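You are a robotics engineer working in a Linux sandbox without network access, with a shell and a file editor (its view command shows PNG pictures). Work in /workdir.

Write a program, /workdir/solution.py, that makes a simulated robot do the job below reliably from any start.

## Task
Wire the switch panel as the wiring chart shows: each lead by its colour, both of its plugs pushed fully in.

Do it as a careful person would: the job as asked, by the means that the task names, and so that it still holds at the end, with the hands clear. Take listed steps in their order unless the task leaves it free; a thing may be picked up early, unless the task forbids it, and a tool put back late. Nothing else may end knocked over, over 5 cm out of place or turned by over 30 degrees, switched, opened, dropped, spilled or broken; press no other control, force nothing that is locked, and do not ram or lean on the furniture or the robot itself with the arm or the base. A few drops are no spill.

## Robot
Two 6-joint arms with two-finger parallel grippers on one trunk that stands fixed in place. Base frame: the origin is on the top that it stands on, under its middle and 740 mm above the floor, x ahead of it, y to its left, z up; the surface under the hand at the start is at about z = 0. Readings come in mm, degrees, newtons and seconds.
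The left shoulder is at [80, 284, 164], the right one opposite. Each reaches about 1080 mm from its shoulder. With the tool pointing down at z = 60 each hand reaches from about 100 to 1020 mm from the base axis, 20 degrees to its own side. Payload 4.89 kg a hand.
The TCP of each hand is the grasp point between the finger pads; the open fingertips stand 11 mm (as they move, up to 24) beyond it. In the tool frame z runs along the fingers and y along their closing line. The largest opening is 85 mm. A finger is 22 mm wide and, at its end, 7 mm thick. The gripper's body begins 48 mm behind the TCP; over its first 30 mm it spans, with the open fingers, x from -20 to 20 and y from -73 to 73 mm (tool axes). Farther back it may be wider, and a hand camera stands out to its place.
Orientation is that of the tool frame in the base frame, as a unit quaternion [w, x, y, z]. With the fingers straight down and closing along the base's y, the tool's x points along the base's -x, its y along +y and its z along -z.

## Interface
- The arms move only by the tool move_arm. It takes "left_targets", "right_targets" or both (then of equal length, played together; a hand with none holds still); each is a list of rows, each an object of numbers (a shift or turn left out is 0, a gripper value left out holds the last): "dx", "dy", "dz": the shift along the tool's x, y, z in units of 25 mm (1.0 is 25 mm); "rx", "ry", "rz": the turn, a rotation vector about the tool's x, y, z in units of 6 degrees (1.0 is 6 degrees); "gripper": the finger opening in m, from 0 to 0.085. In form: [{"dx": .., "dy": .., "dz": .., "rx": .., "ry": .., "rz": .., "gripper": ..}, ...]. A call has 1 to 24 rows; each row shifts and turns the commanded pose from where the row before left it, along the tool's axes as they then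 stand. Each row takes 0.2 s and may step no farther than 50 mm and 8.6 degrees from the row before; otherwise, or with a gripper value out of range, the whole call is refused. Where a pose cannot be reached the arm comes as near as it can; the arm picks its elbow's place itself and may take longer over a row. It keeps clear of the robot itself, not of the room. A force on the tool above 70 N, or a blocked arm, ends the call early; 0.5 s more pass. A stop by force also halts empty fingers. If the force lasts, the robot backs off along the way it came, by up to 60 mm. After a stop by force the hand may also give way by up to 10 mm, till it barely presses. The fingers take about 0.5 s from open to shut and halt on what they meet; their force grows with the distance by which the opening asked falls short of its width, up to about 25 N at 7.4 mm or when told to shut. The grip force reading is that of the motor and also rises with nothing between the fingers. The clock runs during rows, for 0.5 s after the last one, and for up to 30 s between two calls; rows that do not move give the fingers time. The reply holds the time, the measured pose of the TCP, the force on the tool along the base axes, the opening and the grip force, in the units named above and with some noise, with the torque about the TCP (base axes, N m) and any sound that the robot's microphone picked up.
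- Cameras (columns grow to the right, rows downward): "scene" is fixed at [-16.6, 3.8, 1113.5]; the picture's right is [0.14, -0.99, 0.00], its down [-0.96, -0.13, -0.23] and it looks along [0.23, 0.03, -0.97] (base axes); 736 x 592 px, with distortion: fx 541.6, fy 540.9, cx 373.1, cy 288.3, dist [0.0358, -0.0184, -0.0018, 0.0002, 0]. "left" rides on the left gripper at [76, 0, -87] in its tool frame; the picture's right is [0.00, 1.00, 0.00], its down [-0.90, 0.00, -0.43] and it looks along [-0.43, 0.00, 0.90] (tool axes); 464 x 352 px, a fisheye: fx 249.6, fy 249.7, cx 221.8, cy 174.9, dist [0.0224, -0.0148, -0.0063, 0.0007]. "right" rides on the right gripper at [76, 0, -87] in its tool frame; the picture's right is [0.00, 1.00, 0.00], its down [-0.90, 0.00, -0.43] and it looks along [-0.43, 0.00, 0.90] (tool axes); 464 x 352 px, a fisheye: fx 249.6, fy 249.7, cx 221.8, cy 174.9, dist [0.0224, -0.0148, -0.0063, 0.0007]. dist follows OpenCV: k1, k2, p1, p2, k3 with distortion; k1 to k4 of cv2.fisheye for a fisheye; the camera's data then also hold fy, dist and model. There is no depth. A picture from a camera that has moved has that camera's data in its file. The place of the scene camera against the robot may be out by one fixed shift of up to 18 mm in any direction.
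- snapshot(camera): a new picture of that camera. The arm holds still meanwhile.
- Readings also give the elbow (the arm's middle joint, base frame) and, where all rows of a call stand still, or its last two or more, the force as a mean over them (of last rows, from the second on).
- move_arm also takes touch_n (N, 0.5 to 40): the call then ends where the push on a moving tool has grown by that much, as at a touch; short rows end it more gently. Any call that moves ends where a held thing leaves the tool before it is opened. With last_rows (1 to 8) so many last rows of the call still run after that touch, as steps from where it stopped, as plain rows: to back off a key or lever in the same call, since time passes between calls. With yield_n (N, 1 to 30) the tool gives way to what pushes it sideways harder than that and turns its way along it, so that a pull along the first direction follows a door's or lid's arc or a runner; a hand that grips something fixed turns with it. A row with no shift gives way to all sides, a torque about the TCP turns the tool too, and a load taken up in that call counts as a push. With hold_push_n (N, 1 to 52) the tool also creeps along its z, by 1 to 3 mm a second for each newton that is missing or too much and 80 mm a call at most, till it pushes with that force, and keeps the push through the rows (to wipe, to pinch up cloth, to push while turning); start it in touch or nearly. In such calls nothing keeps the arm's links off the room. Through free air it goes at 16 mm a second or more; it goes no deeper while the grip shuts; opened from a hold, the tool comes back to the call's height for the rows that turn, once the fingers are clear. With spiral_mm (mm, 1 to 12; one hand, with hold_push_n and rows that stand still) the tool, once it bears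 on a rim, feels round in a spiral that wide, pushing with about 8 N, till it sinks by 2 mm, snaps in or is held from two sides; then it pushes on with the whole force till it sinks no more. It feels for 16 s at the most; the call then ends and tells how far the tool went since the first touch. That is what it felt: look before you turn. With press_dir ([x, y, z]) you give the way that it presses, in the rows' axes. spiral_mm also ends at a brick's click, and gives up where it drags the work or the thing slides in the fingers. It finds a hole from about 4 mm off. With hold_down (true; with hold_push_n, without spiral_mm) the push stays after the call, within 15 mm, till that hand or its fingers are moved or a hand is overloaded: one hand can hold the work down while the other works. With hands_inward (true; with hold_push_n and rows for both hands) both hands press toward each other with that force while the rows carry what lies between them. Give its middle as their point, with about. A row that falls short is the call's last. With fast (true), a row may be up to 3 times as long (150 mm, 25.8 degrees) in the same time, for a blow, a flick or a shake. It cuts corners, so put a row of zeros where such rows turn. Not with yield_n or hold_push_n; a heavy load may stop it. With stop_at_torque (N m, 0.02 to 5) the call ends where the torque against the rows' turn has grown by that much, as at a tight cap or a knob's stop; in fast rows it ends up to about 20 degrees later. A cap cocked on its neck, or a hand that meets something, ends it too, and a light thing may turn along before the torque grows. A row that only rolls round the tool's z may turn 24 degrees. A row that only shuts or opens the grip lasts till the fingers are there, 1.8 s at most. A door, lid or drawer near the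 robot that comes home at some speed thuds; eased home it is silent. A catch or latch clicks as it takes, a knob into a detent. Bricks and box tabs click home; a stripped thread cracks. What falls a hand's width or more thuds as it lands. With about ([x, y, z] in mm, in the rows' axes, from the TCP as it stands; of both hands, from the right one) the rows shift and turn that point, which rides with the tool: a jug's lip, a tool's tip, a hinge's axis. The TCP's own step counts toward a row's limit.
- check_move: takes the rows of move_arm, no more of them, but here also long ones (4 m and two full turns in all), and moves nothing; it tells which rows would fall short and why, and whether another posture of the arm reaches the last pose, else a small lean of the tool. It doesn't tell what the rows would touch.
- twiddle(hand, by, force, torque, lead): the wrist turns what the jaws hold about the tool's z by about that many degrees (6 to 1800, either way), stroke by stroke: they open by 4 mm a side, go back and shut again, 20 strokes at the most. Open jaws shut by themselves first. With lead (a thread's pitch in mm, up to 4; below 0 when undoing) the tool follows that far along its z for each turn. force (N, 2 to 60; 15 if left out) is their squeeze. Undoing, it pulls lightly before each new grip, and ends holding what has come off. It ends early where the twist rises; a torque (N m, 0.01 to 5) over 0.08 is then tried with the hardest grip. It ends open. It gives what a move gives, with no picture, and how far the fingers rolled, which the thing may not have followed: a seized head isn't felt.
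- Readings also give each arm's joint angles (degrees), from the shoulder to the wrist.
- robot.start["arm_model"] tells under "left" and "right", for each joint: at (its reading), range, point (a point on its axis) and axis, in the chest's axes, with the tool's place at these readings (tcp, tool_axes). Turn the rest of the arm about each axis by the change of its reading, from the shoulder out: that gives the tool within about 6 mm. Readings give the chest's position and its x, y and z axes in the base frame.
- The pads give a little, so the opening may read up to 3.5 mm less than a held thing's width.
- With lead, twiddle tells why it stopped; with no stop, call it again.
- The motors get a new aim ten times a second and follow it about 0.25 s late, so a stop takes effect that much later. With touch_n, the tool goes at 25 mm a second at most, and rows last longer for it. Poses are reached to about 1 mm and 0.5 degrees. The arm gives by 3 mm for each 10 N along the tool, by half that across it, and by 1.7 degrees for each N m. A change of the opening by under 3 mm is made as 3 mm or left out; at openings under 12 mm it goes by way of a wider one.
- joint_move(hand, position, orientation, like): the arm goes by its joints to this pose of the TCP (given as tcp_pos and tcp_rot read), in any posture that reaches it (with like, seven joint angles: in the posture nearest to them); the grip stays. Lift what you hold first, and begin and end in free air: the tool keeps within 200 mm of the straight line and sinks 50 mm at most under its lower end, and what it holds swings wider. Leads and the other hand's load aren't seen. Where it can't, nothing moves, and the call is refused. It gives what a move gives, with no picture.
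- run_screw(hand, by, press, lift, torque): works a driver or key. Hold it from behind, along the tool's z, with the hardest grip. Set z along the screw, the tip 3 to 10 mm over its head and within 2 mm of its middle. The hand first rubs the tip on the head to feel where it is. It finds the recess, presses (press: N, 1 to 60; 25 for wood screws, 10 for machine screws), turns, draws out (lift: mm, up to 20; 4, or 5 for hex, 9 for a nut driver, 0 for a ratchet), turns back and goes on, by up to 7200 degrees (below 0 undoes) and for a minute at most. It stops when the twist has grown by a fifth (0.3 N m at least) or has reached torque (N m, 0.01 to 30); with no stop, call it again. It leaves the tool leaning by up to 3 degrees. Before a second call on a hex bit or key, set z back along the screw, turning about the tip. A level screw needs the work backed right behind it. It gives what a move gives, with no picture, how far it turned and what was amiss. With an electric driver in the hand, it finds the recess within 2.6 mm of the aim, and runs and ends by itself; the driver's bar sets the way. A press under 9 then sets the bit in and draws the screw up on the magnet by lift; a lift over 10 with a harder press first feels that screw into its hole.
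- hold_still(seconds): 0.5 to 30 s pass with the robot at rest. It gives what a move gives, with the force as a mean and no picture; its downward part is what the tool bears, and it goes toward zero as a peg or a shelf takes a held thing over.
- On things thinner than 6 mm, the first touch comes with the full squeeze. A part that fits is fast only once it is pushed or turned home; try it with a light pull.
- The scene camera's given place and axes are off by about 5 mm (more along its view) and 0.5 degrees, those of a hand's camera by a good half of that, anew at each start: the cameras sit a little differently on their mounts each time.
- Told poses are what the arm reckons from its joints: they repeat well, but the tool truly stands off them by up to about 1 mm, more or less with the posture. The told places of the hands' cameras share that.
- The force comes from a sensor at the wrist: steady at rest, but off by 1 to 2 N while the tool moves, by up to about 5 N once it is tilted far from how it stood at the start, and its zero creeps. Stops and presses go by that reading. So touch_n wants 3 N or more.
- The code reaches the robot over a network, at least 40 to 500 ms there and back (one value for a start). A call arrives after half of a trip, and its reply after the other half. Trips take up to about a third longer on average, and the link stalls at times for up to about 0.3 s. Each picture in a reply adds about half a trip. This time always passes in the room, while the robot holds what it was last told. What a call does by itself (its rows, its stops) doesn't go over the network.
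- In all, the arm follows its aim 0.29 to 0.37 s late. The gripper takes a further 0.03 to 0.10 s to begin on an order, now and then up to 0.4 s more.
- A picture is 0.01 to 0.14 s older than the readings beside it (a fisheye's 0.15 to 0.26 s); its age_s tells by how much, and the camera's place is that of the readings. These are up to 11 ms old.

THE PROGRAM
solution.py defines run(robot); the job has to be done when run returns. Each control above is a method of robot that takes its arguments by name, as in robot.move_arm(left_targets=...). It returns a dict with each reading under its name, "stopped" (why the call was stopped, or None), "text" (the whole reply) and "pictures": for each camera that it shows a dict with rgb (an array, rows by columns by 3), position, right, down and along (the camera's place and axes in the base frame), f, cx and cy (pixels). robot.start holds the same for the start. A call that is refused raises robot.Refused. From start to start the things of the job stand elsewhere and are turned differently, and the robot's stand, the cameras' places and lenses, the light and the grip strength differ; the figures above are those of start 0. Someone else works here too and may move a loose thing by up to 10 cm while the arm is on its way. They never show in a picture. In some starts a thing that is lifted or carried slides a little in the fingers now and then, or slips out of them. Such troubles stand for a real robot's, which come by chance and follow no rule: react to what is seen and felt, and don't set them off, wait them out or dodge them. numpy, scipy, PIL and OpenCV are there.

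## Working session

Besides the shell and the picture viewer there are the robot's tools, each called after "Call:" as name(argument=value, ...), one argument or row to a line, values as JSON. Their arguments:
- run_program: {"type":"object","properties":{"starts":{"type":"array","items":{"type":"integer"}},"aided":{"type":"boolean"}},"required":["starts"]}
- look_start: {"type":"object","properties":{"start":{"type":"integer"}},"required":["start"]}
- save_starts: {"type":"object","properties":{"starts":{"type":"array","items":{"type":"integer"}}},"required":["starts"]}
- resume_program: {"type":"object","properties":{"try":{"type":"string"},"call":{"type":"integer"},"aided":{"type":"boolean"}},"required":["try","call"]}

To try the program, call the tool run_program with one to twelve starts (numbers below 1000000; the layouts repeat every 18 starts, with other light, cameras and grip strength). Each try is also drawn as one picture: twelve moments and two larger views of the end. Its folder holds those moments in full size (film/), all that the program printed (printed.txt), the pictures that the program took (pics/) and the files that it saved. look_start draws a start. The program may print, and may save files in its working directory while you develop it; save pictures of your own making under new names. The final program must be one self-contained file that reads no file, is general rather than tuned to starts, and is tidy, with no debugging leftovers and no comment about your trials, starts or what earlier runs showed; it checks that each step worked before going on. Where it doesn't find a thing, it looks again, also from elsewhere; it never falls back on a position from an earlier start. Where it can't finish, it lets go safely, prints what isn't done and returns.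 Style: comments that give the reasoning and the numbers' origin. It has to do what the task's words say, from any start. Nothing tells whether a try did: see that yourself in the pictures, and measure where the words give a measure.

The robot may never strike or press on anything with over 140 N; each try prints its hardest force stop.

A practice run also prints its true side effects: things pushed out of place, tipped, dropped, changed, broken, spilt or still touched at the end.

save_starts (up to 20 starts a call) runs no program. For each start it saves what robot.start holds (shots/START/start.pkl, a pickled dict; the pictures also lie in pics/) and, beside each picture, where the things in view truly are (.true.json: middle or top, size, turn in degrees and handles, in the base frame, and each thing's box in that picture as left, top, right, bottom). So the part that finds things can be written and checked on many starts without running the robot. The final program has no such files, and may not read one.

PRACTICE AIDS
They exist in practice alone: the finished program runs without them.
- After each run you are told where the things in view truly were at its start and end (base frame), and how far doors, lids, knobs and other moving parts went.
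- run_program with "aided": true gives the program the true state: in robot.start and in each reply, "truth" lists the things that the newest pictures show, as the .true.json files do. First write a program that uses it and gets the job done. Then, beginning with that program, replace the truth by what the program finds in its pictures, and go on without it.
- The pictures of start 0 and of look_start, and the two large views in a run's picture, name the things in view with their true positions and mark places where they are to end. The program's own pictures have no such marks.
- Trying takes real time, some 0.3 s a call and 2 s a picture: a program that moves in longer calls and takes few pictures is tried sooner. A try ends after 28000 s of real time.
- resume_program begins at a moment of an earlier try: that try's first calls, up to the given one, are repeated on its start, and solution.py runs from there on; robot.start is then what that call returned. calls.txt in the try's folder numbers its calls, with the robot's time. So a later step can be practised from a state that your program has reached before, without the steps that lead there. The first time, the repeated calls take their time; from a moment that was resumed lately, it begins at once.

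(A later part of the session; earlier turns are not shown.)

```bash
        """The hand, the plug and the way to grasp it with the most room."""
        rig, options = self.rig, []
        # Only if need be do the fingers feel their way down on the panel or close beside it.
        for roof in (PLUG_ROOF, -20):
            for sighting, hand, *style in itertools.product(self.lying[colour], HANDS, (0, 180),
                                                            (0, 20, -20, 35, -35), (0, 15, -15)):
                grasp, (flip, pitch, lean) = grasp_from_above(sighting, *style), style
                room = min(rig.clearance({hand: grasp.shifted(UP * z), OTHER[hand]: rig.parking(OTHER[hand])},
                                         roof, {hand: AJAR}) for z in (0, 30, 70))
                merit = (min(room, 20) - 0.03 * flip - 0.3 * abs(pitch) - 0.9 * abs(lean) - 300 * sighting.crowding
                         + 100 * min(0, sighting.score - 0.85) + 0.02 * SIDE[hand] * sighting.pose.p[1])
                if room > 2:
                    options.append((merit + self.whim(), hand, sighting, style, roof))
            if options:
                note('pick', colour, [(o[0], o[1], o[2].pose.p, *o[3:]) for o in [max(options, key=lambda o: o[0])]], [(s.score, s.crowding) for s in self.lying[colour]])  #DBG
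                return max(options, key=lambda option: option[0])[1:]
        raise Trouble("no room to pick it up")

    def pick(self, colour):
        """Take one of the lead's plugs as it lies."""
        rig = self.rig
        self.locate(colour)
        hand, sighting, style, roof = self.plan_pick(colour)
        rig.grip({hand: AJAR})
        hover = grasp_from_above(sighting, *style).shifted(UP * 70)
        rig.travel({hand: hover, OTHER[hand]: rig.parking(OTHER[hand])}, roof, rest=3)
        # Someone may have moved the lead while the arm was on its way.
        view, plug = rig.look(hand), sighting.pose
        seen = [s for s in self.sort_out([(hand, view)])[colour]
                if np.linalg.norm(s.pose.p - plug.p) < 8 and s.pose.R[:, 2] @ plug.R[:, 2] > 0.95]
        if not seen and blank_share(view, plug, colour) > 0.35:
            raise Trouble("the plug is no longer where it was")
        if seen:
            sighting = sighting._replace(pose=Pose(seen[0].pose.p, plug.R))
        grasp = grasp_from_above(sighting, *style)
        rig.move({hand: grasp.shifted(UP * 30)}, step=20 if roof > 0 else 5, touch_n=8)
        if not rig.feel({hand: grasp}, 6):
            if rig.pose(hand).p[2] > grasp.p[2] + 4:
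                raise Trouble("something lies under the fingers")
            rig.shift(hand, [1.5 * UP])
        rig.grip({hand: 0})
        note('  width', rig.width(hand))  #DBG
        if not PLUG_WIDTH - 2 < rig.width(hand) < PLUG_WIDTH + 6:
            rig.grip({hand: AJAR})
            raise Trouble("the fingers missed the plug")
        self.take(hand, sighting.pose)
        self.lying[colour] = []
        rig.move({hand: hover}, step=15)

    def elbow_room(self, points):
        """How far these places on the bench are from the leads that lie there, each 140 mm long behind its plugs."""
        spots = [s.pose.out(-back * UP) for sightings in self.lying.values() for s in sightings for back in (0, 70, 140)]
        return min([80.0] + [np.linalg.norm((point - spot)[:2]) for point in points for spot in spots])

    def holding(self, plug, station, azimuth):
        """The pose of an upright hand with this plug in it that has the lead's free plug hang at the station."""
        axes = tool_axes(azimuth)
        return placing(plug.p, station - hanging_offset(axes @ plug.R[:, 2]), axes)

    def plan_station(self, hand, tidiness):
        """A place beside the panel where either hand has room to catch a plug that hangs from the other."""
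        rig, other, options = self.rig, OTHER[hand], []
        here = rig.pose(hand).p
        # The cord is to leave the fingers toward the other hand, which then has the most room.
        azimuth = OWN_SIDE[hand] + (180 if self.held[hand].R[0, 2] < 0 else 0)
        for x, y, swing in itertools.product((320, 360, 400, 440, 480), (255, 290, 325, -255, -290, -325), (0, 35, -35)):
            station = np.array([x, rig.panel.p[1] + y, 140.0])
            first = self.holding(self.held[hand], station, azimuth + swing)
            second = self.holding(GRASP, station, OWN_SIDE[other])
            room = min(rig.clearance({h: pose, OTHER[h]: placing(FINGERTIP, station, tool_axes(OWN_SIDE[OTHER[h]] + d, -40))},
                                     PLUG_ROOF) for h, pose in ((hand, first), (other, second)) for d in (-45, 0, 45))
            across_panel = y * (here[1] - rig.panel.p[1]) < 0
            merit = (min(room, 30) + min(room, 10) - 0.04 * np.linalg.norm((station - here)[:2]) - 0.1 * abs(swing)
                     - 15 * across_panel + tidiness * self.elbow_room([station]))
            options.append((merit + self.whim(), station, first))
        note('station', max(options, key=lambda option: option[0])[:2])  #DBG
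        return max(options, key=lambda option: option[0])[1:]

    def hang(self, hand, tidiness=0.04):
        """Lift the lead clear and let it hang at a station, with the other hand standing by."""
        rig, other = self.rig, OTHER[hand]
        self.station, goal = self.plan_station(hand, tidiness)
        here = rig.pose(hand)
        if goal.p[2] - here.p[2] > 60:
            # As straight up as the arm's own shoulder allows, so that the lead is not dragged.
            rig.travel({other: rig.parking(other)}, PLUG_ROOF)
            lifts = [here.shifted((goal.p - here.p) * (share, share, 1)) for share in (0, 0.15, 0.3, 0.5, 0.75, 1)]
            rig.travel({hand: max(lifts, key=lambda p: min(8, rig.route_clearance([{hand: p}], 0)))}, 0, step=25)
        stand_by = placing(FINGERTIP, self.station + 70 * (heading(OWN_SIDE[other]) + UP), tool_axes(OWN_SIDE[other], -30))
        rig.travel({hand: goal, other: stand_by}, step=25, step_turn=7)

    def sight_hanging(self, colour, hand):
        """The hanging plug's pose and the pictures that gave it. They only agree once it hangs still."""
        rig, station = self.rig, self.station
        fans = [[aiming(station, 190, tool_axes(OWN_SIDE[hand] + middle + swing, -30), 25) for swing in (-32, 32, 0)]
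                for middle in (0, -15, 15, -30, 30)]
        fans.sort(key=lambda fan: -self.whim() - min(15, *(rig.clearance({**rig.poses(), hand: p}) for p in fan)))
        for fan, seconds, reach in zip(fans, (2, 6), ((45, 45, 45), (70, 70, 70))):
            rig.wait(seconds)
            views = []
            for stance in fan:
                self.check_hold()
                rig.travel({hand: stance}, rest=3)
                views.append(rig.look(hand))
            plug = rough_plug(colour, views, station - reach, station + reach)
            note('catch', hand, plug and (plug.p - station, plug.R[:, 2]))  #DBG
            if plug is not None:
                plug, blank = fit_plug(colour, views, plug, (0, 30, 60))
                note('  fit', plug.p - station, plug.R[:, 2], azimuth_of(plug.R[:, 1]) % 90, blank, truth(rig, colour, plug))  #DBG
                if blank < 0.27:    # a still plug leaves 0.1, or 0.2 in glare
                    return plug, views
        raise Trouble("no plug was seen to hang still")

    def catch(self, colour, hand):
        """Take the hanging plug by two faces, fit for plugging in."""
        rig = self.rig
        rig.grip({hand: 60})
        plug, views = self.sight_hanging(colour, hand)

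        def grasp(plug, back=0.0):
            return placing(GRASP.p + back * UP, plug.p, plug.R @ GRASP.R.T)

        def room(plug):
            return rig.route_clearance([{hand: grasp(plug, 40)}, {hand: grasp(plug)}], PLUG_ROOF)

        plug = max((plug.then(Pose(np.zeros(3), turn([0, 0, roll]))) for roll in range(0, 360, 90)),
                   key=lambda p: min(room(p), 20) + 20 * p.R[:, 0] @ heading(OWN_SIDE[hand]))
        if room(plug) < 3:
            raise Trouble("no room to catch the plug")
        rig.grip({hand: 40})
        for back in (40, 0):
            rig.move({hand: grasp(plug, back)}, step=15, rest=3)
            views.append(rig.look(hand))
            plug, blank = fit_plug(colour, views, plug)
            note('  fit', plug.p - self.station, plug.R[:, 2], azimuth_of(plug.R[:, 1]) % 90, blank, truth(rig, colour, plug))  #DBG
            if blank > 0.3 or self.slipping():
                break
        else:
            rig.move({hand: grasp(plug)})
            rig.grip({hand: 0})
            rig.look(hand)  #DBG
            note('  width', rig.width(hand), plug.seen_from(rig.pose(hand)).p, truth(rig, colour, plug))  #DBG
        if abs(rig.width(hand) - PLUG_WIDTH) > 2:
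            rig.grip({hand: 60})
            rig.move({hand: grasp(plug, 60)}, step=15)
            raise Trouble("the plug was not caught by its faces")
        self.take(hand, plug)
        self.ready.add(hand)

    def abreast(self):
        """Both hands side by side over the station, leaning apart, the cord in a low arch between them."""
        def axes(hand):
            flipped = self.held[hand].R[0, 2] < 0
            azimuth = azimuth_of(self.rig.pose(hand).R[:, 0]) if flipped else OWN_SIDE[hand]
            return leaning(OWN_SIDE[hand], 30) @ tool_axes(azimuth)

        return {h: placing(self.held[h].p, self.station + 75 * heading(OWN_SIDE[h]) + 120 * UP, axes(h)) for h in HANDS}

    def hand_over(self, giver):
        """Bring the giver's plug to where it will hang from the other hand, so that it barely swings, and let go."""
        rig, taker = self.rig, OTHER[giver]
        middle, aside = self.abreast(), heading(OWN_SIDE[giver])
        routes = []
        # A cord that leaves on the camera's side would hook on it unless the hand leans farther away.
        for more in (28, 18, 8) if self.held[giver].R[0, 2] < 0 else (0,):
            low = placing(self.held[giver].p, self.station + 12 * aside + 22 * UP, leaning(OWN_SIDE[giver], more) @ middle[giver].R)
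            routes.append([middle, {taker: self.holding(self.held[taker], self.station, OWN_SIDE[taker]), giver: low},
                           {giver: low.shifted(60 * aside + 30 * UP)}])
        route = max(routes, key=lambda route: min(8, rig.route_clearance(route, PLUG_ROOF)))
        note('hand_over', [rig.route_clearance(r, PLUG_ROOF) for r in routes])  #DBG
        if rig.route_clearance(route, PLUG_ROOF) < 0:
            raise Trouble("no room to hand the lead over")
        for leg in route[:2]:
            rig.move(leg, step=20, step_turn=6, rest=2)
            self.check_hold()
        self.release([giver], 34)
        rig.wait(1.5)
        rig.move(route[2], step=10)

    def take_both(self, colour):
        """From whatever the hands hold now, get a plug into each, fit for plugging in."""
        if not self.held:
            self.pick(colour)
        if len(self.held) == 1:
            holder, = self.held
            self.hang(holder)
            self.catch(colour, OTHER[holder])
        for hand in HANDS:
            self.check_hold()
            if hand not in self.ready:
                self.hand_over(hand)
                self.catch(colour, hand)
        self.check_hold()

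    def lay_down(self):
        """Lay the lead in hand out on a free stretch of the bench."""
        rig = self.rig
        if len(self.held) == 2:
            self.hand_over(min(HANDS, key=self.widths.get))
        hand, = self.held
        self.hang(hand, tidiness=0.4)
        rig.travel({OTHER[hand]: rig.parking(OTHER[hand])})
        here, start = rig.pose(hand), self.station * (1, 1, 0)

        def route(end):
            # The free plug lands first. A held plug's pin may stand 20 mm out beyond the fingertips.
            return [{hand: here.shifted(-130 * UP)}] + [{hand: placing(FINGERTIP, end + z * UP, here.R)} for z in (130, 26)]

        ends = [start + length * heading(azimuth) for length in (150, 70) for azimuth in range(0, 360, 30)]
        end = max(ends, key=lambda end: 10 * min(10, rig.route_clearance(route(end))) + self.elbow_room([end, (start + end) / 2])
                  - 0.1 * np.linalg.norm(end - rig.panel.p) + 0.2 * np.linalg.norm(end - start))
        for leg in route(end):
            rig.move(leg, step=15)
        self.release([hand], 40)
        self.fell = (start + end) / 2
        self.withdraw()

    # -- plugging in

    def seat(self, socket):
        """The middle of a plug that is fully in this socket."""
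        return self.rig.panel.out((*SOCKETS[socket], SOCKET_TOP + PLUG_FACE))

    def outward(self, socket):
        return self.rig.panel.R @ heading(OUTWARD[socket.split()[0]])

    def approach(self, sockets, seated, out, top):
        """Down outside of the sockets and then in from the side, which sweeps other cords off them."""
        # The pin's tip stays 10 mm above the heat sink and ends 8 mm above the socket.
        return [{h: pose.shifted(UP * up + aside * self.outward(sockets[h])) for h, pose in seated.items()}
                for up, aside in ((top, out), (60, out), (26, out), (20, 0))]

    def plan_carry(self, colour):
        """Each hand's socket, its pose with the plug seated, and the route there."""
        rig, options = self.rig, []
        for pair in itertools.permutations(WIRING[colour]):
            sockets, choices = dict(zip(HANDS, pair)), []
            for hand in HANDS:
                plug, seat = self.held[hand], self.seat(sockets[hand])
                # Leaning out from the panel avoids cords; leaning apart leaves the lead untwisted.
                best = azimuth_of(self.outward(sockets[hand]) + unit(seat - self.seat(sockets[OTHER[hand]])))
                poses = [(s, placing(plug.p, seat, tool_axes(best + s) @ plug.R.T)) for s in range(-135, 136, 15)]
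                choices.append([(swing, pose) for swing, pose in poses if rig.clearance({hand: pose}, 0) > 8])
            for (a, left), (b, right) in itertools.product(*choices):
                seated = {"left": left, "right": right}
                room = rig.clearance(seated, 0)
                if room > 8:
                    merit = min(room, 20) - 0.1 * np.hypot(a, b) + self.whim() / 2
                    options += [(merit + 0.15 * out, sockets, seated, out) for out in (30, 15, 0)]
        for merit, sockets, seated, out in sorted(options, key=lambda option: -option[0])[:300]:
            route = [self.abreast()] + self.approach(sockets, seated, out, 160)
            room = rig.route_clearance(route + [{h: seated[h]} for h in HANDS], 0, hopeless=0)
            if room >= min(8, rig.clearance(rig.poses(), 0) - 1):
                note('carry', merit, list(sockets.values()), [azimuth_of(g.R[:, 0]) for g in seated.values()], out, room)  #DBG
                return sockets, seated, route
        raise Trouble("no clear way to the sockets")

    def carry(self, route):
        for leg in route[:-2]:
            self.rig.move(leg, step=25, step_turn=6, rest=2)
            self.check_hold()
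        for leg in route[-2:]:
            if not self.rig.feel(leg, 8):
                raise Trouble("something is in the way over the panel")
        self.check_hold()

    def press_home(self, hand, idle):
        """Push a started plug till it sinks no more, then take the load off."""
        rig = self.rig
        axes = rig.pose(hand).R
        # The pin has 0.4 mm of play and cocks in its hole, most easily in the plane of the pads,
        # where the plug pivots; a wiggle carries it through straight again and again.
        phases = np.r_[np.arange(17) * np.pi / 4, 0, 0]
        wiggle = np.outer(1.5 * np.sin(phases), unit(axes[:, 2] * (1, 1, 0))) + np.outer(0.8 * np.sin(phases / 2), axes[:, 1])
        for count, push in enumerate((20, 22, 24, 26)):    # it takes about 10 N, and slides in the fingers from about 35
            before = rig.pose(hand).p[2]
            rig.shift(hand, wiggle, hold_push_n=push, press_dir=[float(v) for v in -axes[2]])
            note('    press', rig.pose(hand).p - self.aim, rig.force(hand) - idle, rig.sounds)  #DBG
            if count and before - rig.pose(hand).p[2] < 0.25 and "snap" in rig.sounds:
                break
        for _ in range(2):      # the arm gives by some 0.2 mm a newton
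            rig.shift(hand, [(rig.force(hand) - idle) * (0.15, 0.15, 0.24)] * 3)

    def insert(self, hand, seated):
        """Push the held plug in from above its socket. Says whether it snapped home and stayed."""
        rig = self.rig
        idle = rig.force(hand)
        rig.sounds.clear()
        above = seated.p + 15 * UP - rig.pose(hand).p       # the pin's tip is then 3 mm over the socket
        rig.shift(hand, np.outer((0.4, 0.7, 1, 1), above), touch_n=8)
        if not rig.state["stopped"]:
            rig.shift(hand, np.outer(np.linspace(1, 8, 6), -UP))
        note('    start', rig.pose(hand).p - seated.p, rig.force(hand) - idle)  #DBG
        if rig.state["stopped"] or (rig.force(hand) - idle)[2] > 12:    # a pin in its hole meets 5 N here, one on the rim 18
            rig.shift(hand, np.zeros((3, 3)), hold_push_n=14, spiral_mm=5, press_dir=[float(v) for v in -seated.R[2]])
            note('    spiral', rig.pose(hand).p - seated.p, rig.force(hand) - idle)  #DBG
        self.press_home(hand, idle)
        return rig.sounds[-1:] == ["snap"]

    def plug_in(self, hand, socket, seated):
        """Insert the plug; if it stays out, a cord may lie under it, so sweep in again from farther out."""
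        rig = self.rig
        colour = [c for c in WIRING if socket in WIRING[c]][0]; self.aim = seated.p  #DBG
        for sweeps in ((45, 30, 15, 0), (15, 0), ()):
            rig.look(hand)  #DBG
            note('plug_in', hand, socket, azimuth_of(seated.R[:, 0]), truth(rig, colour, rig.pose(hand).then(self.held[hand])))  #DBG
            home = self.insert(hand, seated)
            rig.look(hand)  #DBG
            note('  in', home, truth(rig, colour, Pose(self.seat(socket), np.diag([1, -1, -1]))))  #DBG
            self.check_hold()
            if home:
                return
            if sweeps:
                routes = [[{hand: rig.pose(hand).shifted(30 * UP)}] + self.approach({hand: socket}, {hand: seated}, out, 70)
                          for out in sweeps]
                route = max(routes, key=lambda route: min(6, rig.route_clearance(route, 0)))
                rig.move(route[0], step=4)
                self.carry(route[1:])
        self.ready.discard(hand)
        raise Trouble(f"the plug did not go into {socket}")

    def draw_out(self, hand):
        """Draw an open hand out from between the cords. Says whether it came free."""
        rig = self.rig

        def clearest(poses):
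            return {hand: max(poses, key=lambda pose: min(6, rig.route_clearance([{hand: pose}], 0)))}

        for _ in range(3):
            # At the end of this pull the knuckles are above the reach of any loop.
            start = rig.pose(hand)
            idle = np.array(rig.state[hand + "_wrist_torque"])
            if rig.feel(clearest([drawn_back(start, back).shifted(up * UP) for back, up in ((75, 0), (40, 30), (0, 65))]), 5):
                return True
            # A loop has caught behind a knuckle. The torque tells which; leaning that way slips it off.
            side = np.sign((rig.state[hand + "_wrist_torque"] - idle) @ start.R[:, 0]) * start.R[:, 1]
            rig.move({hand: start}, step=8)
            rig.move(clearest([placing(FINGERTIP, start.out(FINGERTIP) + 6 * UP, leaning(azimuth_of(side), lean) @ start.R)
                               for lean in (22, 12, 0)]), step=5, step_turn=4)
        return False

    def let_go(self):
        """Open just enough to pass the seated plugs, and take the hands away."""
        rig, hands = self.rig, list(self.held)
        self.release(hands, AJAR)
        rig.feel({hand: drawn_back(rig.pose(hand), 28) for hand in hands}, 8)
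        # A hand that is still caught has more room to lean once the other one is up.
        for hand in [hand for hand in hands if not self.draw_out(hand)]:
            self.draw_out(hand)
        for h in hands: rig.look(h)  #DBG
        self.withdraw()

    def withdraw(self):
        """Raise hands that are low, which also draws a plug that they hold."""
        rig = self.rig
        for height, step in ((110, 8), (160, 20)):
            low = {h: pose.shifted(UP * (height - pose.p[2])) for h, pose in rig.poses().items() if pose.p[2] < height - 20}
            if low:
                rig.move(low, step=step)

    def wire(self, colour):
        """Take the lead and plug it in. After a setback, go on from what the hands then hold."""
        rig, stuck = self.rig, 0
        self.failures = 0
        for _ in range(14):
            with reported(f"{colour} lead"):
                self.withdraw()
                if stuck > 1:       # the hold itself may be at fault, so begin afresh
                    stuck = 0
                    self.lay_down()
                self.take_both(colour)
                sockets, seated, route = self.plan_carry(colour)
                self.carry(route)
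                for hand in HANDS:
                    self.plug_in(hand, sockets[hand], seated[hand])
                self.plugged.update({sockets[hand]: (hand, rig.pose(hand)) for hand in HANDS})
                del self.lying[colour]
                self.let_go()
            if colour not in self.lying:
                self.doubtful.update(WIRING[colour] if "pop" in rig.sounds else ())
                return
            own_fault = not self.take_stock()
            self.failures += own_fault
            stuck = stuck + own_fault if self.held else 0
            if self.failures > 5:
                break
        self.put_away()

    def put_away(self):
        """Empty the hands: by laying the lead down, and only if that cannot be done by opening them."""
        for _ in range(3):
            with reported("putting a lead down"):
                self.take_stock()
                self.withdraw()
                if self.held:
                    self.lay_down()
        if self.held:
            self.release(list(self.held), AJAR)

    # -- checking

    def seated_plug(self, socket):
        return Pose(self.seat(socket), tool_axes(azimuth_of(self.plugged[socket][1].R[:, 0])))

    def inspect(self):
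        """How far each plug stands out of its socket, as seen from its side of the panel."""
        lifts = dict.fromkeys(self.plugged, np.inf)
        # Cords hide plugs in part, so one that seems to be out gets more looks.
        for side, swing in itertools.product(sorted(set(OUTWARD.values())), (0, 35, -35)):
            plugs = {socket: colour for colour in WIRING for socket in WIRING[colour]
                     if OUTWARD[socket.split()[0]] == side and lifts.get(socket, 0) > SEEN_HOME}
            if plugs:
                azimuth = azimuth_of(self.rig.panel.R[:, 0]) + side + swing
                stances = [(azimuth + more, pitch) for pitch in (-30, -20, -10) for more in (0, 20, -20, 40, -40)]
                for _, view in self.look_at(np.mean([self.seat(socket) for socket in plugs], 0), stances):
                    for socket, colour in plugs.items():
                        lifts[socket] = min(lifts[socket], standing_out(view, self.seated_plug(socket), colour))
        note('inspect', list(lifts.values()))  #DBG
        return lifts

    def regrip(self, socket, lift):
        """Grip the plug in this socket again. Says whether one is there."""
        rig = self.rig
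        hand, pose = self.plugged[socket]
        pose = pose.shifted(UP * (min(lift, 7) if SEEN_HOME < lift < np.inf else 2))
        self.aim = pose.p  #DBG
        rig.grip({hand: AJAR + 4})
        hover = max([drawn_back(pose, back).shifted(up * UP) for back, up in ((110, 0), (65, 40), (28, 70))],
                    key=lambda hover: min(8, rig.clearance({hand: hover}, 0)))
        rig.travel({hand: hover, OTHER[hand]: rig.parking(OTHER[hand])})
        if rig.feel({hand: drawn_back(pose, 28)}, 6) and rig.feel({hand: pose}, 6):
            rig.grip({hand: 0})
        note('regrip', socket, rig.width(hand))  #DBG
        self.take(hand, self.seated_plug(socket))
        if abs(rig.width(hand) - PLUG_WIDTH) > 2:
            self.let_go()
        return hand in self.held

    def mend(self):
        """Press doubtful plugs home. If one has come out, take hold of its lead and name it."""
        lifts = self.inspect()
        suspects = self.doubtful | {socket for socket, lift in lifts.items() if lift > SEEN_HOME}
        self.doubtful = suspects & set(self.plugged)
        for colour, sockets in WIRING.items():
            for socket, other in sorted(itertools.permutations(sockets), key=lambda pair: -lifts.get(pair[0], 0)):
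                if socket not in self.doubtful:
                    continue
                if not self.regrip(socket, lifts[socket]):
                    self.regrip(other, lifts[other])
                    del self.plugged[socket], self.plugged[other]
                    self.doubtful -= set(sockets)
                    self.lying[colour], self.fell = [], self.seat(socket)
                    return colour
                hand, = self.held
                self.press_home(hand, self.rig.force(hand))
                self.let_go()
                self.doubtful.remove(socket)
        return None

    def work(self):
        self.survey()
        self.search(ORDER)
        turns = dict.fromkeys(ORDER, 0)

        def urgency(colour):
            """A lead whose plugs lie under another's cord, or that has failed, waits for the others."""
            return turns[colour], max(0.03, min([s.crowding for s in self.lying[colour]], default=1))

        while True:
            waiting = [colour for colour in self.lying if turns[colour] < 2]
            colour = self.mend() if self.doubtful or not waiting else None
            colour = colour or min(waiting, key=urgency, default=None)
            if colour is None or turns[colour] > 2:
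                return
            turns[colour] += 1
            self.wire(colour)


def run(robot):
    wirer = Wirer(robot)
    with reported("stopped early"):
        wirer.work()
    with reported("clearing the hands"):
        if wirer.held:
            wirer.put_away()
        wirer.withdraw()
        wirer.rig.travel({hand: wirer.rig.parking(hand) for hand in HANDS})
    faults = [f"the {colour} lead is not wired" for colour in wirer.lying]
    faults += [f"the plug in {socket} may not be fully in" for socket in sorted(wirer.doubtful)]
    print("Not done: " + "; ".join(faults) if faults else "All six leads are wired.")
E
python3 - <<'E'
s=open('/workdir/src/c_rig.py').read()
s=s.replace('''    def routes(self, goals):''','''    def feel(self, goals, force):
        """Go slowly, and stop at a touch. Says whether the way was free."""
        try:
            self.move(goals, step=5, step_turn=3, touch_n=force)
        except Trouble:
            if "force" not in (self.state["stopped"] or ""):
                raise
        return not self.state["stopped"]

    def routes(self, goals):''')
open('/workdir/src/c_rig.py','w').write(s)
s=open('/workdir/src/e_plug.py').read()
s=s.replace('''    lifts, lift = np.arange(-4, 12.1, 0.25), 0.0
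''','''    if not view.shows(seated.p, 30):
        return np.inf
    lifts, lift = np.arange(-4, 12.1, 0.25), 0.0
''')
open('/workdir/src/e_plug.py','w').write(s)
E
sed -i "s/'carry', 'plug_in')/'plan_carry', 'plug_in', 'let_go', 'mend')/" src/y_debug.py; ./build.sh; tail -12 runs/016_start15/printed.txt | cut -c1-150 | grep -v '^ *$' | tail -4
cat > t21.py <<'E'
# picks and stations in all layouts, from the truth
from dev import *
import dev
from multiprocessing import Pool
PY={0:-30,1:-30,2:-30,3:20,4:-30,5:-80,11:70,14:-30,15:-30}
def one(n):
    out=[]; dev.note=lambda *a: out.append(a)
    W,key,a=restore('runs/016_start15',60); rig=W.rig
    c=pickle.load(open([f for f in sorted(glob.glob(f'runs/*_start{n}/cal.pkl'))][-1],'rb')); rig.panel=Pose(c[0][0]*(1,1,0),c[0][1]); rig.chart=Pose(*c[2])
    T=[t for f in glob.glob(f'shots/{n}/pics/*scene.true.json') for t in json.load(open(f))['things']]; line=''
    W.lying={c:[Sighting(Pose(np.array(t['centre']),plug_axes(unit((np.array(t['centre'])-min([k for l in T if l['name']==c+' lead' for k in l['corners']],key=lambda k:np.linalg.norm(np.subtract(k,t['centre']))))*(1,1,0)))),.9,{},0.) for t in T if t['name']==c+' plug' and any(l['name']==c+' lead' for l in T)] for c in ORDER}
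    for c in ORDER:
        if not W.lying[c]: continue
        try: h,s,st,roof=W.plan_pick(c)
        except Trouble: line+=c+' FAIL | '; continue
        m=out[-1][2][0][0]; setpose(rig,h,grasp_from_above(s,*st)); W.held={}; W.take(h,s.pose); p,_=W.plan_station(h,0.04)
        line+='%s %s%s %d st%d,%d %d | '%(c[:2],h[0],'' if not any(st) else st,m,p[0],p[1]-rig.panel.p[1],out[-1][1][0])
    return str(n)+' '+line
if __name__=='__main__': print('\n'.join(Pool(2).map(one,list(PY))))
E
OMP_NUM_THREADS=1 python3 t21.py
```

```text
1523 solution.py
  File "solution.py", line 392, in move
    raise Trouble(f"the {hand} hand fell short")
<run_path>.Trouble: the right hand fell short
end at 1129.5 
0 re r 22 st400,-290 27 | or r 24 st400,-290 35 | bl l 23 st440,255 38 | br l 22 st440,255 30 | ye l 24 st440,290 38 | 
1 re r[0, -20, 0] 15 st440,-254 31 | or l 14 st440,-254 36 | bl l 24 st440,255 37 | br l[180, 0, 0] 16 st440,255 27 | ye l 23 st440,255 37 | 
2 re l 14 st400,-255 28 | or r 25 st400,-290 34 | bl l 23 st440,325 30 | pu r 23 st400,-290 34 | br l 16 st440,325 26 | ye l 24 st440,325 37 | 
3 re r[180, 0, 0] 17 st400,-325 28 | or r 24 st400,-325 36 | bl l 25 st400,290 36 | br l[0, -35, 0] 14 st400,290 30 | ye l 22 st400,290 37 | 
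4 re r 22 st440,-254 33 | or r 24 st440,-254 35 | bl l 24 st440,255 36 | pu r 25 st440,-254 38 | br l[0, 0, 15] 5 st440,255 29 | ye l 23 st440,255 39 | 
5 re r[0, 0, 15] 13 st440,255 4 | or r 26 st440,255 4 | bl l 23 st440,290 35 | br l[0, 20, 0] -2 st440,290 27 | ye l 23 st440,255 40 | 
11 re r[0, -20, 0] 17 st440,-255 29 | or r 23 st440,-255 37 | bl l 25 st400,255 36 | br l[0, -20, 0] 21 st400,255 33 | ye l 25 st400,255 36 | 
14 re r[0, -20, 0] 17 st400,-290 27 | or r 25 st400,-290 37 | bl l 24 st440,290 36 | br l[180, 0, 0] 16 st440,290 25 | ye l 23 st440,290 36 | 
15 re r[0, -20, 0] 17 st360,290 -15 | or r 11 st400,325 1 | bl l 24 st400,325 32 | br l[180, 20, 0] 10 st400,325 24 | ye l 24 st440,325 35 | 
```

```bash
cd /workdir; ls; wc -l src/*.py; cat build.sh; cat src/a_head.py
```

```text
__pycache__
build.sh
dev.py
e.sh
exp_base.py
f.sh
inhand.py
lib0.py
m.py
mkset.py
mm.py
mont.py
p.sh
pics
q.py
res.py
runs
set.pkl
shots
show.py
solution.py
src
src_016
start0
t1.py
t10.py
t11.py
t12.py
t13.py
t14.py
t15.py
t16.py
t17.py
t18.py
t19.py
t2.py
t20.py
t21.py
t3.py
t4.py
t5.py
t6.py
t7.py
t8.py
t9.py
v
  185 src/a_head.py
  105 src/b_arm.py
  167 src/c_rig.py
   75 src/d_panel.py
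  249 src/e_plug.py
  688 src/f_job.py
   25 src/x_survey.py
   54 src/y_debug.py
 1548 total
#!/bin/sh
cd /workdir
if [ "$1" = final ]; then cat src/[a-w]_*.py | grep -v '#DBG' > solution.py; else cat src/[a-w]_*.py src/y_debug.py $1 > solution.py; fi
python3 -m py_compile solution.py && wc -l solution.py
"""Wire the switch panel as its chart shows."""
import itertools
from collections import namedtuple
from contextlib import contextmanager

import cv2
import numpy as np
from scipy.optimize import least_squares, linear_sum_assignment
from scipy.spatial import cKDTree
from scipy.spatial.transform import Rotation

# Lengths are in mm, angles in degrees, forces in N.

# The legend of the wiring chart.
WIRING = {
    "brown": ("MAINS L", "SWITCH 1"),
    "red": ("SWITCH 2", "BOARD L"),
    "blue": ("MAINS N", "BOARD N"),
    "orange": ("BOARD M1", "CUT-OUT 1"),
    "yellow": ("CUT-OUT 2", "MOTOR A"),
    "purple": ("BOARD M2", "MOTOR B"),
}

# The panel, triangulated from hand-camera pictures. Its frame lies on the bench
# under the middle of the BOARD row, x toward the chart, y toward MAINS.
SOCKET_TOP = 30.0
SOCKETS = {
    "MAINS L": (-38, 112), "MAINS N": (0, 112),
    "SWITCH 1": (-78, 61), "SWITCH 2": (-78, 23),
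    "CUT-OUT 1": (-78, -37), "CUT-OUT 2": (-78, -75),
    "MOTOR A": (-28, -114), "MOTOR B": (10, -114),
    "BOARD M2": (0, 57), "BOARD L": (0, 19), "BOARD M1": (0, -19), "BOARD N": (0, -57),
}
SOCKET_POINTS = np.array([(x, y, SOCKET_TOP) for x, y in SOCKETS.values()])
# The red rocker and the yellow and blue capacitors could pass for plugs.
DECOYS = [(-104, 42, 20), (34, 57, 24), (35, 33, 24)]

# A plug, along its axis from the middle of its square body.
PLUG_WIDTH = 12.0
PLUG_FACE = 12.0
PLUG_TIP = 24.0
PLUG_BOOT = -22.0

# The hand, in its tool frame.
FINGERTIP = np.array([0.0, 0.0, 23.5])
CAMERA = np.array([76.0, 0.0, -87.0])

HANDS = ("left", "right")
SIDE = {"left": 1.0, "right": -1.0}
OTHER = {"left": "right", "right": "left"}
UP = np.array([0.0, 0.0, 1.0])


class Trouble(Exception):
    """A step did not work; the caller decides how to go on."""


@contextmanager
def reported(subject):
    """Print a trouble and go on after the block."""
    try:
        yield
    except Trouble as trouble:
        print(f"{subject}: {trouble}")


# ---------------------------------------------------------------- geometry

def unit(v):
    v = np.asarray(v, float)
    return v / (np.linalg.norm(v, axis=-1, keepdims=True) + 1e-12)


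def wrap(angle, period=360.0):
    return (angle + period / 2) % period - period / 2


def heading(azimuth):
    return np.array([np.cos(np.radians(azimuth)), np.sin(np.radians(azimuth)), 0.0])


def azimuth_of(v):
    return float(np.degrees(np.arctan2(v[1], v[0])))


def turn(vector):
    """Rotation matrix of a rotation vector in degrees."""
    return cv2.Rodrigues(np.radians(np.asarray(vector, float)))[0]


def turn_vector(matrix):
    return np.degrees(Rotation.from_matrix(matrix).as_rotvec())


def grid(xs, ys, z):
    return np.stack(np.broadcast_arrays(xs[:, None], ys[None, :], float(z)), -1)


class Pose(namedtuple("Pose", "p R")):
    """A frame: its origin, and its axes as columns."""

    def out(self, points):
        return np.asarray(points, float) @ self.R.T + self.p

    def into(self, points):
        return (np.asarray(points, float) - self.p) @ self.R

    def then(self, inner):
        return Pose(self.out(inner.p), self.R @ inner.R)

    def seen_from(self, frame):
        return Pose(frame.into(self.p), frame.R.T @ self.R)

    def shifted(self, shift):
        return Pose(self.p + shift, self.R)


def tool_axes(azimuth, pitch=0.0):
    """Fingers down with the camera on the side `azimuth`, then swung toward that side by `pitch`."""
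    x = heading(azimuth)
    return np.column_stack([x, np.cross(-UP, x), -UP]) @ turn([0, pitch, 0])


def placing(local, point, axes):
    """The tool pose with these axes that has its point `local` at `point`."""
    return Pose(np.asarray(point, float) - axes @ local, axes)


def aiming(point, distance, axes, off_axis=12.0):
    """The tool pose whose camera sees `point`, `off_axis` from the tool's z (the fingers are at 30)."""
    sight = turn([0, -off_axis, 0])[:, 2]
    return placing(CAMERA + distance * sight, point, axes)


# ----------------------------------------------------------------- cameras

class View:
    """A hand camera's picture with its fisheye geometry."""

    def __init__(self, picture, mount=np.zeros(6)):
        self.rgb = np.ascontiguousarray(picture["rgb"])
        axes = np.column_stack([picture["right"], picture["down"], picture["along"]])
        self.told = Pose(np.array(picture["position"], float), Rotation.from_matrix(axes).as_matrix())
        self.focal = np.array([picture["f"], picture["fy"]])
        self.centre = np.array([picture["cx"], picture["cy"]])
        self.series = np.r_[np.asarray(picture["dist"], float)[3::-1], 1.0]
        self.remount(mount)

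    def remount(self, mount):
        """Correct the told pose by the mount's error: a shift and a turn in the camera's axes."""
        self.pose = self.told.then(Pose(mount[:3], turn(mount[3:])))

    def project(self, points):
        q = self.pose.into(points)
        r = np.hypot(q[..., 0], q[..., 1]) + 1e-9
        angle = np.arctan2(r, q[..., 2])
        scale = angle * np.polyval(self.series, np.minimum(angle, 1.3) ** 2) / r
        return q[..., :2] * scale[..., None] * self.focal + self.centre

    def rays(self, pixels):
        m = (np.asarray(pixels, float) - self.centre) / self.focal
        angle = radius = np.linalg.norm(m, axis=-1, keepdims=True) + 1e-9
        for _ in range(6):
            angle = radius / np.polyval(self.series, angle ** 2)
        return np.concatenate([m * np.sin(angle) / radius, np.cos(angle)], -1) @ self.pose.R.T

    def on_level(self, pixels, z):
        rays = self.rays(pixels)
        return self.pose.p + rays * (z - self.pose.p[2]) / rays[..., 2:]

    def sample(self, points, image=None):
        """The picture's values at points of the room; zero outside of it."""
        return pixels_at(self.rgb if image is None else image, self.project(points))

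    def shows(self, points, margin=6):
        u, v = np.moveaxis(self.project(points), -1, 0)
        return (u > margin) & (u < self.rgb.shape[1] - margin) & (v > margin) & (v < self.rgb.shape[0] - margin)


def pixels_at(image, pixels):
    flat = pixels.astype(np.float32).reshape(-1, pixels.shape[-2], 2)
    values = cv2.remap(image.astype(np.float32, copy=False), flat[..., 0], flat[..., 1], cv2.INTER_LINEAR)
    return values.reshape(pixels.shape[:-1] + image.shape[2:])
```

```bash
cd /workdir; cat src/b_arm.py src/c_rig.py
```

```text
# ------------------------------------------------------ arms and obstacles

def balls(start, end, radius, count):
    return np.column_stack([np.linspace(start, end, count), np.full(count, float(radius))])


def gap(a, b):
    """The least distance between two sets of balls (rows of x, y, z, radius)."""
    return float((np.linalg.norm(a[:, None, :3] - b[None, :, :3], axis=-1) - a[:, None, 3] - b[None, :, 3]).min())


# The hand as balls, fingers nearly shut. The robot's own guard leaves the cameras
# out and lets one hand meet the other, so these are checked here.
HAND_BALLS = np.vstack(
    [balls((0, s * 14, 12), (0, s * 18, -18), 13, 3) for s in (1, -1)]      # fingers
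    + [balls((0, s * 26, -36), (0, s * 45, -66), 19, 3) for s in (1, -1)]   # their linkage
    + [balls((0, 0, -90), (0, 0, -265), 43, 6),                             # body and last wrist link
       balls((50, 0, -116), (65, 0, -113), 12, 2),                          # camera bracket
       balls((82, 0, -100), (82, 0, -100), 23, 1)])                         # camera
# The mast between the arms: foot, foot plate and the pole that leans back.
MAST_BALLS = np.vstack([balls((0, 0, 15), (0, 0, 15), 52, 1), balls((-90, 0, 95), (75, 0, 95), 33, 7),
                        balls((0, 0, 100), (-190, 0, 900), 22, 25)])


def hand_balls(pose, opening):
    local = HAND_BALLS[:, :3].copy()
    # The fingers move out by half the opening, the far end of their linkage by a third of that.
    local[:, 1] += np.sign(local[:, 1]) * (opening - PLUG_WIDTH) * np.interp(local[:, 2], (-66, -18), (0.17, 0.5))
    return np.column_stack([pose.out(local), HAND_BALLS[:, 3]])


class Arm:
    """Closed-form kinematics of one arm, elbow up, with its sizes from robot.start["arm_model"]."""

    def __init__(self, model, chest):
        points, axes = np.array(model["point"], float), np.array(model["axis"], float)
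        across = axes[1]

        def length(a, b):
            return float(np.linalg.norm(np.cross(a - b, across)))

        self.base = np.asarray(chest, float) + points[0]
        self.offset = float((points[5] - points[0]) @ across)
        self.upper = length(points[3], points[1])
        self.fore = length(points[4], points[3])
        self.link = abs(float((points[6] - points[5]) @ axes[5]))
        self.hand = abs(float((np.array(model["tcp"]) - points[5]) @ axes[6]))
        self.most_bend = model["range"][3][1] - 5.5     # the elbow halts 4.5 degrees short of its range
        self.most_roll = model["range"][6][1] - 2.0

    def wrist(self, pose):
        """Wrist centre, the azimuth of the arm's plane, the axis of the fifth joint and the tool's roll."""
        x, _, z = pose.R.T
        centre = pose.p - self.hand * z
        out = centre - self.base
        share = np.clip(self.offset / np.hypot(out[0], out[1]), -1, 1)
        swing = azimuth_of(out) - np.degrees(np.arcsin(share))
        fifth = unit(np.cross(heading(swing + 90), z))
        roll = np.degrees(np.arctan2(np.cross(x, fifth) @ z, x @ fifth))
        return centre, swing, fifth, roll

    def shape(self, pose, opening):
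        """The arm as balls (its root, the moving rest) and its clearance from itself; None out of reach."""
        centre, swing, fifth, roll = self.wrist(pose)
        ahead, side = heading(swing), heading(swing + 90) * self.offset
        fourth = centre + self.link * fifth - side
        r, h = (fourth - self.base) @ ahead, fourth[2] - self.base[2]
        span = np.hypot(r, h)
        bend = (span ** 2 - self.upper ** 2 - self.fore ** 2) / (2 * self.upper * self.fore)
        if abs(roll) > self.most_roll or r < 0 or abs(bend) > 0.97:
            return None
        rise = np.arctan2(h, r) + np.arccos((span ** 2 + self.upper ** 2 - self.fore ** 2) / (2 * span * self.upper))
        elbow = self.base + self.upper * (np.cos(rise) * ahead + np.sin(rise) * UP)
        root = np.vstack([balls(self.base * (1, 1, 0.2), self.base, 72, 4),
                          balls(self.base, self.base + 1.15 * side, 66, 4),
                          balls(self.base + side, elbow + side, 55, 10)])
        hand = hand_balls(pose, opening)
        wrist = np.vstack([balls(fourth - 0.2 * side, fourth + side, 44, 5),
                           balls(fourth + side + 20 * fifth, centre, 44, 4)])
        fore = np.vstack([balls(elbow + 1.1 * side, elbow, 66, 4), balls(elbow, fourth, 45, 10)])
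        to_stop = self.fore * (np.radians(self.most_bend) - np.arccos(bend))
        own = min(gap(np.vstack([hand, wrist]), root), gap(hand, fore), to_stop)
        return root, np.vstack([hand, wrist, fore]), own

    def line(self, start, end, step, step_turn):
        """Poses from start to end: straight, and turning the way that the wrist's stop allows."""
        spins, tilts = [], []
        for pose in (start, end):
            axis = np.cross(-UP, pose.R[:, 2])
            tilt = unit(axis) * np.degrees(np.arctan2(np.linalg.norm(axis), -pose.R[2, 2]))
            _, swing, _, roll = self.wrist(pose)
            near = 180 + swing + roll
            spins.append(near + wrap(azimuth_of(turn(-tilt) @ pose.R[:, 0]) - near))
            tilts.append(tilt)
        tips = start.out(FINGERTIP), end.out(FINGERTIP)
        angle = abs(spins[1] - spins[0]) + np.linalg.norm(tilts[1] - tilts[0])
        count = max(np.linalg.norm(tips[1] - tips[0]) / step, angle / step_turn)

        def at(t):
            axes = turn(tilts[0] + t * (tilts[1] - tilts[0])) @ tool_axes(spins[0] + t * (spins[1] - spins[0]))
            return placing(FINGERTIP, tips[0] + t * (tips[1] - tips[0]), axes)

        return at, count


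def box_distance(points, low, high):
    beyond = np.maximum(np.subtract(low, points), np.subtract(points, high))
    return np.linalg.norm(np.maximum(beyond, 0), axis=-1) + np.minimum(beyond.max(-1), 0)


# The chart is a board that leans back; its frame lies at the middle of its foot, z up its face.
CHART_LEAN = turn([0, 28, 0])
CHART_BOX = (0, -212, 0), (170, 212, 302)
PANEL_LOW, PANEL_HIGH = (-122, -158), (62, 158)
PLUG_ROOF = 66.0     # the boots of seated plugs
CORD_ROOF = 110.0    # plugged cords flop over and stay under this


class Rig:
    """Moves the hands along checked routes and takes their pictures."""

    def __init__(self, robot):
        self.robot, self.state = robot, robot.start
        self.arms = {h: Arm(self.state["arm_model"][h], self.state["chest position"]) for h in HANDS}
        self.mount = {h: np.zeros(6) for h in HANDS}
        self.panel = self.chart = None
        self.sounds = []

    def pose(self, hand):
        w, x, y, z = self.state[hand + "_tcp_rot"]
        return Pose(np.array(self.state[hand + "_tcp_pos"], float), Rotation.from_quat([x, y, z, w]).as_matrix())

    def poses(self):
        return {hand: self.pose(hand) for hand in HANDS}

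    def width(self, hand):
        return self.state[hand + "_gripper_width"]

    def force(self, hand):
        return np.array(self.state[hand + "_ft_force"], float)

    def shift(self, hand, offsets, **options):
        """Lead the commanded pose through these offsets from where it is, a row for each."""
        steps = np.diff(np.vstack([np.zeros(3), offsets]), axis=0) @ self.pose(hand).R
        self.send({hand: [row(Pose(step, np.eye(3))) for step in steps]}, **options)

    def look(self, hand):
        return View(self.robot.snapshot(camera=hand)["pictures"][hand], self.mount[hand])

    def wait(self, seconds):
        self.state = self.robot.hold_still(seconds=seconds)

    def send(self, rows, **options):
        try:
            self.state = self.robot.move_arm(**{hand + "_targets": r for hand, r in rows.items()}, **options)
        except self.robot.Refused as refusal:
            raise Trouble(f"a move was refused: {refusal}") from None
        self.sounds += [word for line in self.state["text"].splitlines() if line.startswith("heard")
                        for word in ("snap", "pop") if word in line]

    def grip(self, openings):
        self.send({hand: [{"gripper": opening / 1000}] for hand, opening in openings.items()})

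    def clearance(self, poses, roof=CORD_ROOF, openings=None):
        """The least room of these arms from themselves, each other, the mast, the chart and the panel."""
        room, bodies = [], []
        for hand, pose in poses.items():
            shape = self.arms[hand].shape(pose, (openings or {}).get(hand, self.width(hand)))
            if shape is None:
                return -1000.0
            root, limbs, own = shape
            bodies.append(np.vstack([root, limbs]))
            centres, radii = limbs[:, :3], limbs[:, 3]
            room += [own, gap(bodies[-1], MAST_BALLS)]
            if self.chart is not None:
                room.append((box_distance(self.chart.into(centres), *CHART_BOX) - radii).min())
            if self.panel is not None:
                room.append((box_distance(self.panel.into(centres), (*PANEL_LOW, -999), (*PANEL_HIGH, roof)) - radii).min())
        if len(bodies) == 2:
            room.append(gap(*bodies))
        return float(min(room))

    def path(self, start, goals, step, step_turn):
        lines = {h: self.arms[h].line(start[h], goal, step, step_turn) for h, goal in goals.items()}
        count = max(1, int(np.ceil(max(n for _, n in lines.values()))))
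        return [{h: at(i / count) for h, (at, _) in lines.items()} for i in range(count + 1)]

    def route_clearance(self, route, roof=CORD_ROOF, hopeless=-np.inf):
        here, room = self.poses(), np.inf
        for goals in route:
            for poses in self.path(here, goals, 25, 10):
                room = min(room, self.clearance({**here, **poses}, roof))
                if room <= hopeless:
                    return room
            here = {**here, **goals}
        return room

    def move(self, goals, step=40.0, step_turn=8.0, rest=0, **options):
        """Go straight to the goals; `rest` rows at the end let the arm settle for a picture."""
        path = self.path(self.poses(), goals, step, step_turn)
        rows = {h: [row(b[h].seen_from(a[h])) for a, b in zip(path, path[1:])] + [{}] * rest for h in goals}
        for first in range(0, len(path) - 1 + rest, 24):
            self.send({h: r[first:first + 24] for h, r in rows.items()}, **options)
            if self.state["stopped"]:
                raise Trouble(self.state["stopped"])
            for hand, aim in path[min(first + 24, len(path) - 1)].items():
                miss = self.pose(hand).seen_from(aim)
                if np.linalg.norm(miss.p) > 8 or np.linalg.norm(turn_vector(miss.R)) > 4:
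                    raise Trouble(f"the {hand} hand fell short")

    def feel(self, goals, force):
        """Go slowly, and stop at a touch. Says whether the way was free."""
        try:
            self.move(goals, step=5, step_turn=3, touch_n=force)
        except Trouble:
            if "force" not in (self.state["stopped"] or ""):
                raise
        return not self.state["stopped"]

    def routes(self, goals):
        """Ways to the goals, the plainest first: straight, raised, by the front, and one hand after the other."""
        here = self.poses()

        def raised(poses, height):
            return {h: poses[h].shifted(UP * max(0.0, height - poses[h].p[2])) for h in goals}

        yield [goals]
        for height in (150, 260, 340):
            yield [raised(here, height), raised(goals, height), goals]
        for inward in (120, 0):
            places = {h: self.arms[h].base * (1, 1, 0) + (330, -SIDE[h] * inward, max(340, here[h].p[2])) for h in goals}
            hubs = [{h: Pose(places[h], poses[h].R) for h in goals} for poses in (here, goals)]
            square = [{h: Pose(places[h], tool_axes(180)) for h in goals}]
            for middle in (square, hubs):
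                yield [raised(here, 150), *middle, raised(goals, 150), goals]
                yield [*middle, goals]

    def best_route(self, goals, roof=CORD_ROOF):
        """The first route that is about as clear as its ends, else the clearest, and its clearance."""
        here = self.poses()
        enough = min(12.0, self.clearance(here, roof) - 1, self.clearance({**here, **goals}, roof) - 1)
        routes = self.routes(goals)
        if len(goals) == 2:
            alone = {h: list(self.routes({h: goals[h]})) for h in HANDS}
            routes = itertools.chain(routes, (a + b for h in HANDS for a in alone[h] for b in alone[OTHER[h]]))
        best, most = None, -np.inf
        for route in routes:
            room = self.route_clearance(route, roof, most)
            if room > most:
                best, most = route, room
            if room >= enough:
                break
        return best, most

    def travel(self, goals, roof=CORD_ROOF, **options):
        route, room = self.best_route(goals, roof)
        if room < min(0.0, self.clearance(self.poses(), roof) - 1):
            raise Trouble("no clear way for the arm")
        for leg in route[:-1]:
            if any(np.linalg.norm(leg[h].out(CAMERA) - self.pose(h).out(CAMERA)) > 3 for h in leg):
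                self.move(leg, **{**options, "rest": 0})
        self.move(route[-1], **options)

    def parking(self, hand):
        return Pose(self.arms[hand].base + (340, 0, 190), tool_axes(180))


def row(step):
    return {key: float(value) for key, value in
            zip(("dx", "dy", "dz", "rx", "ry", "rz"), np.r_[step.p / 25, turn_vector(step.R) / 6])}
```

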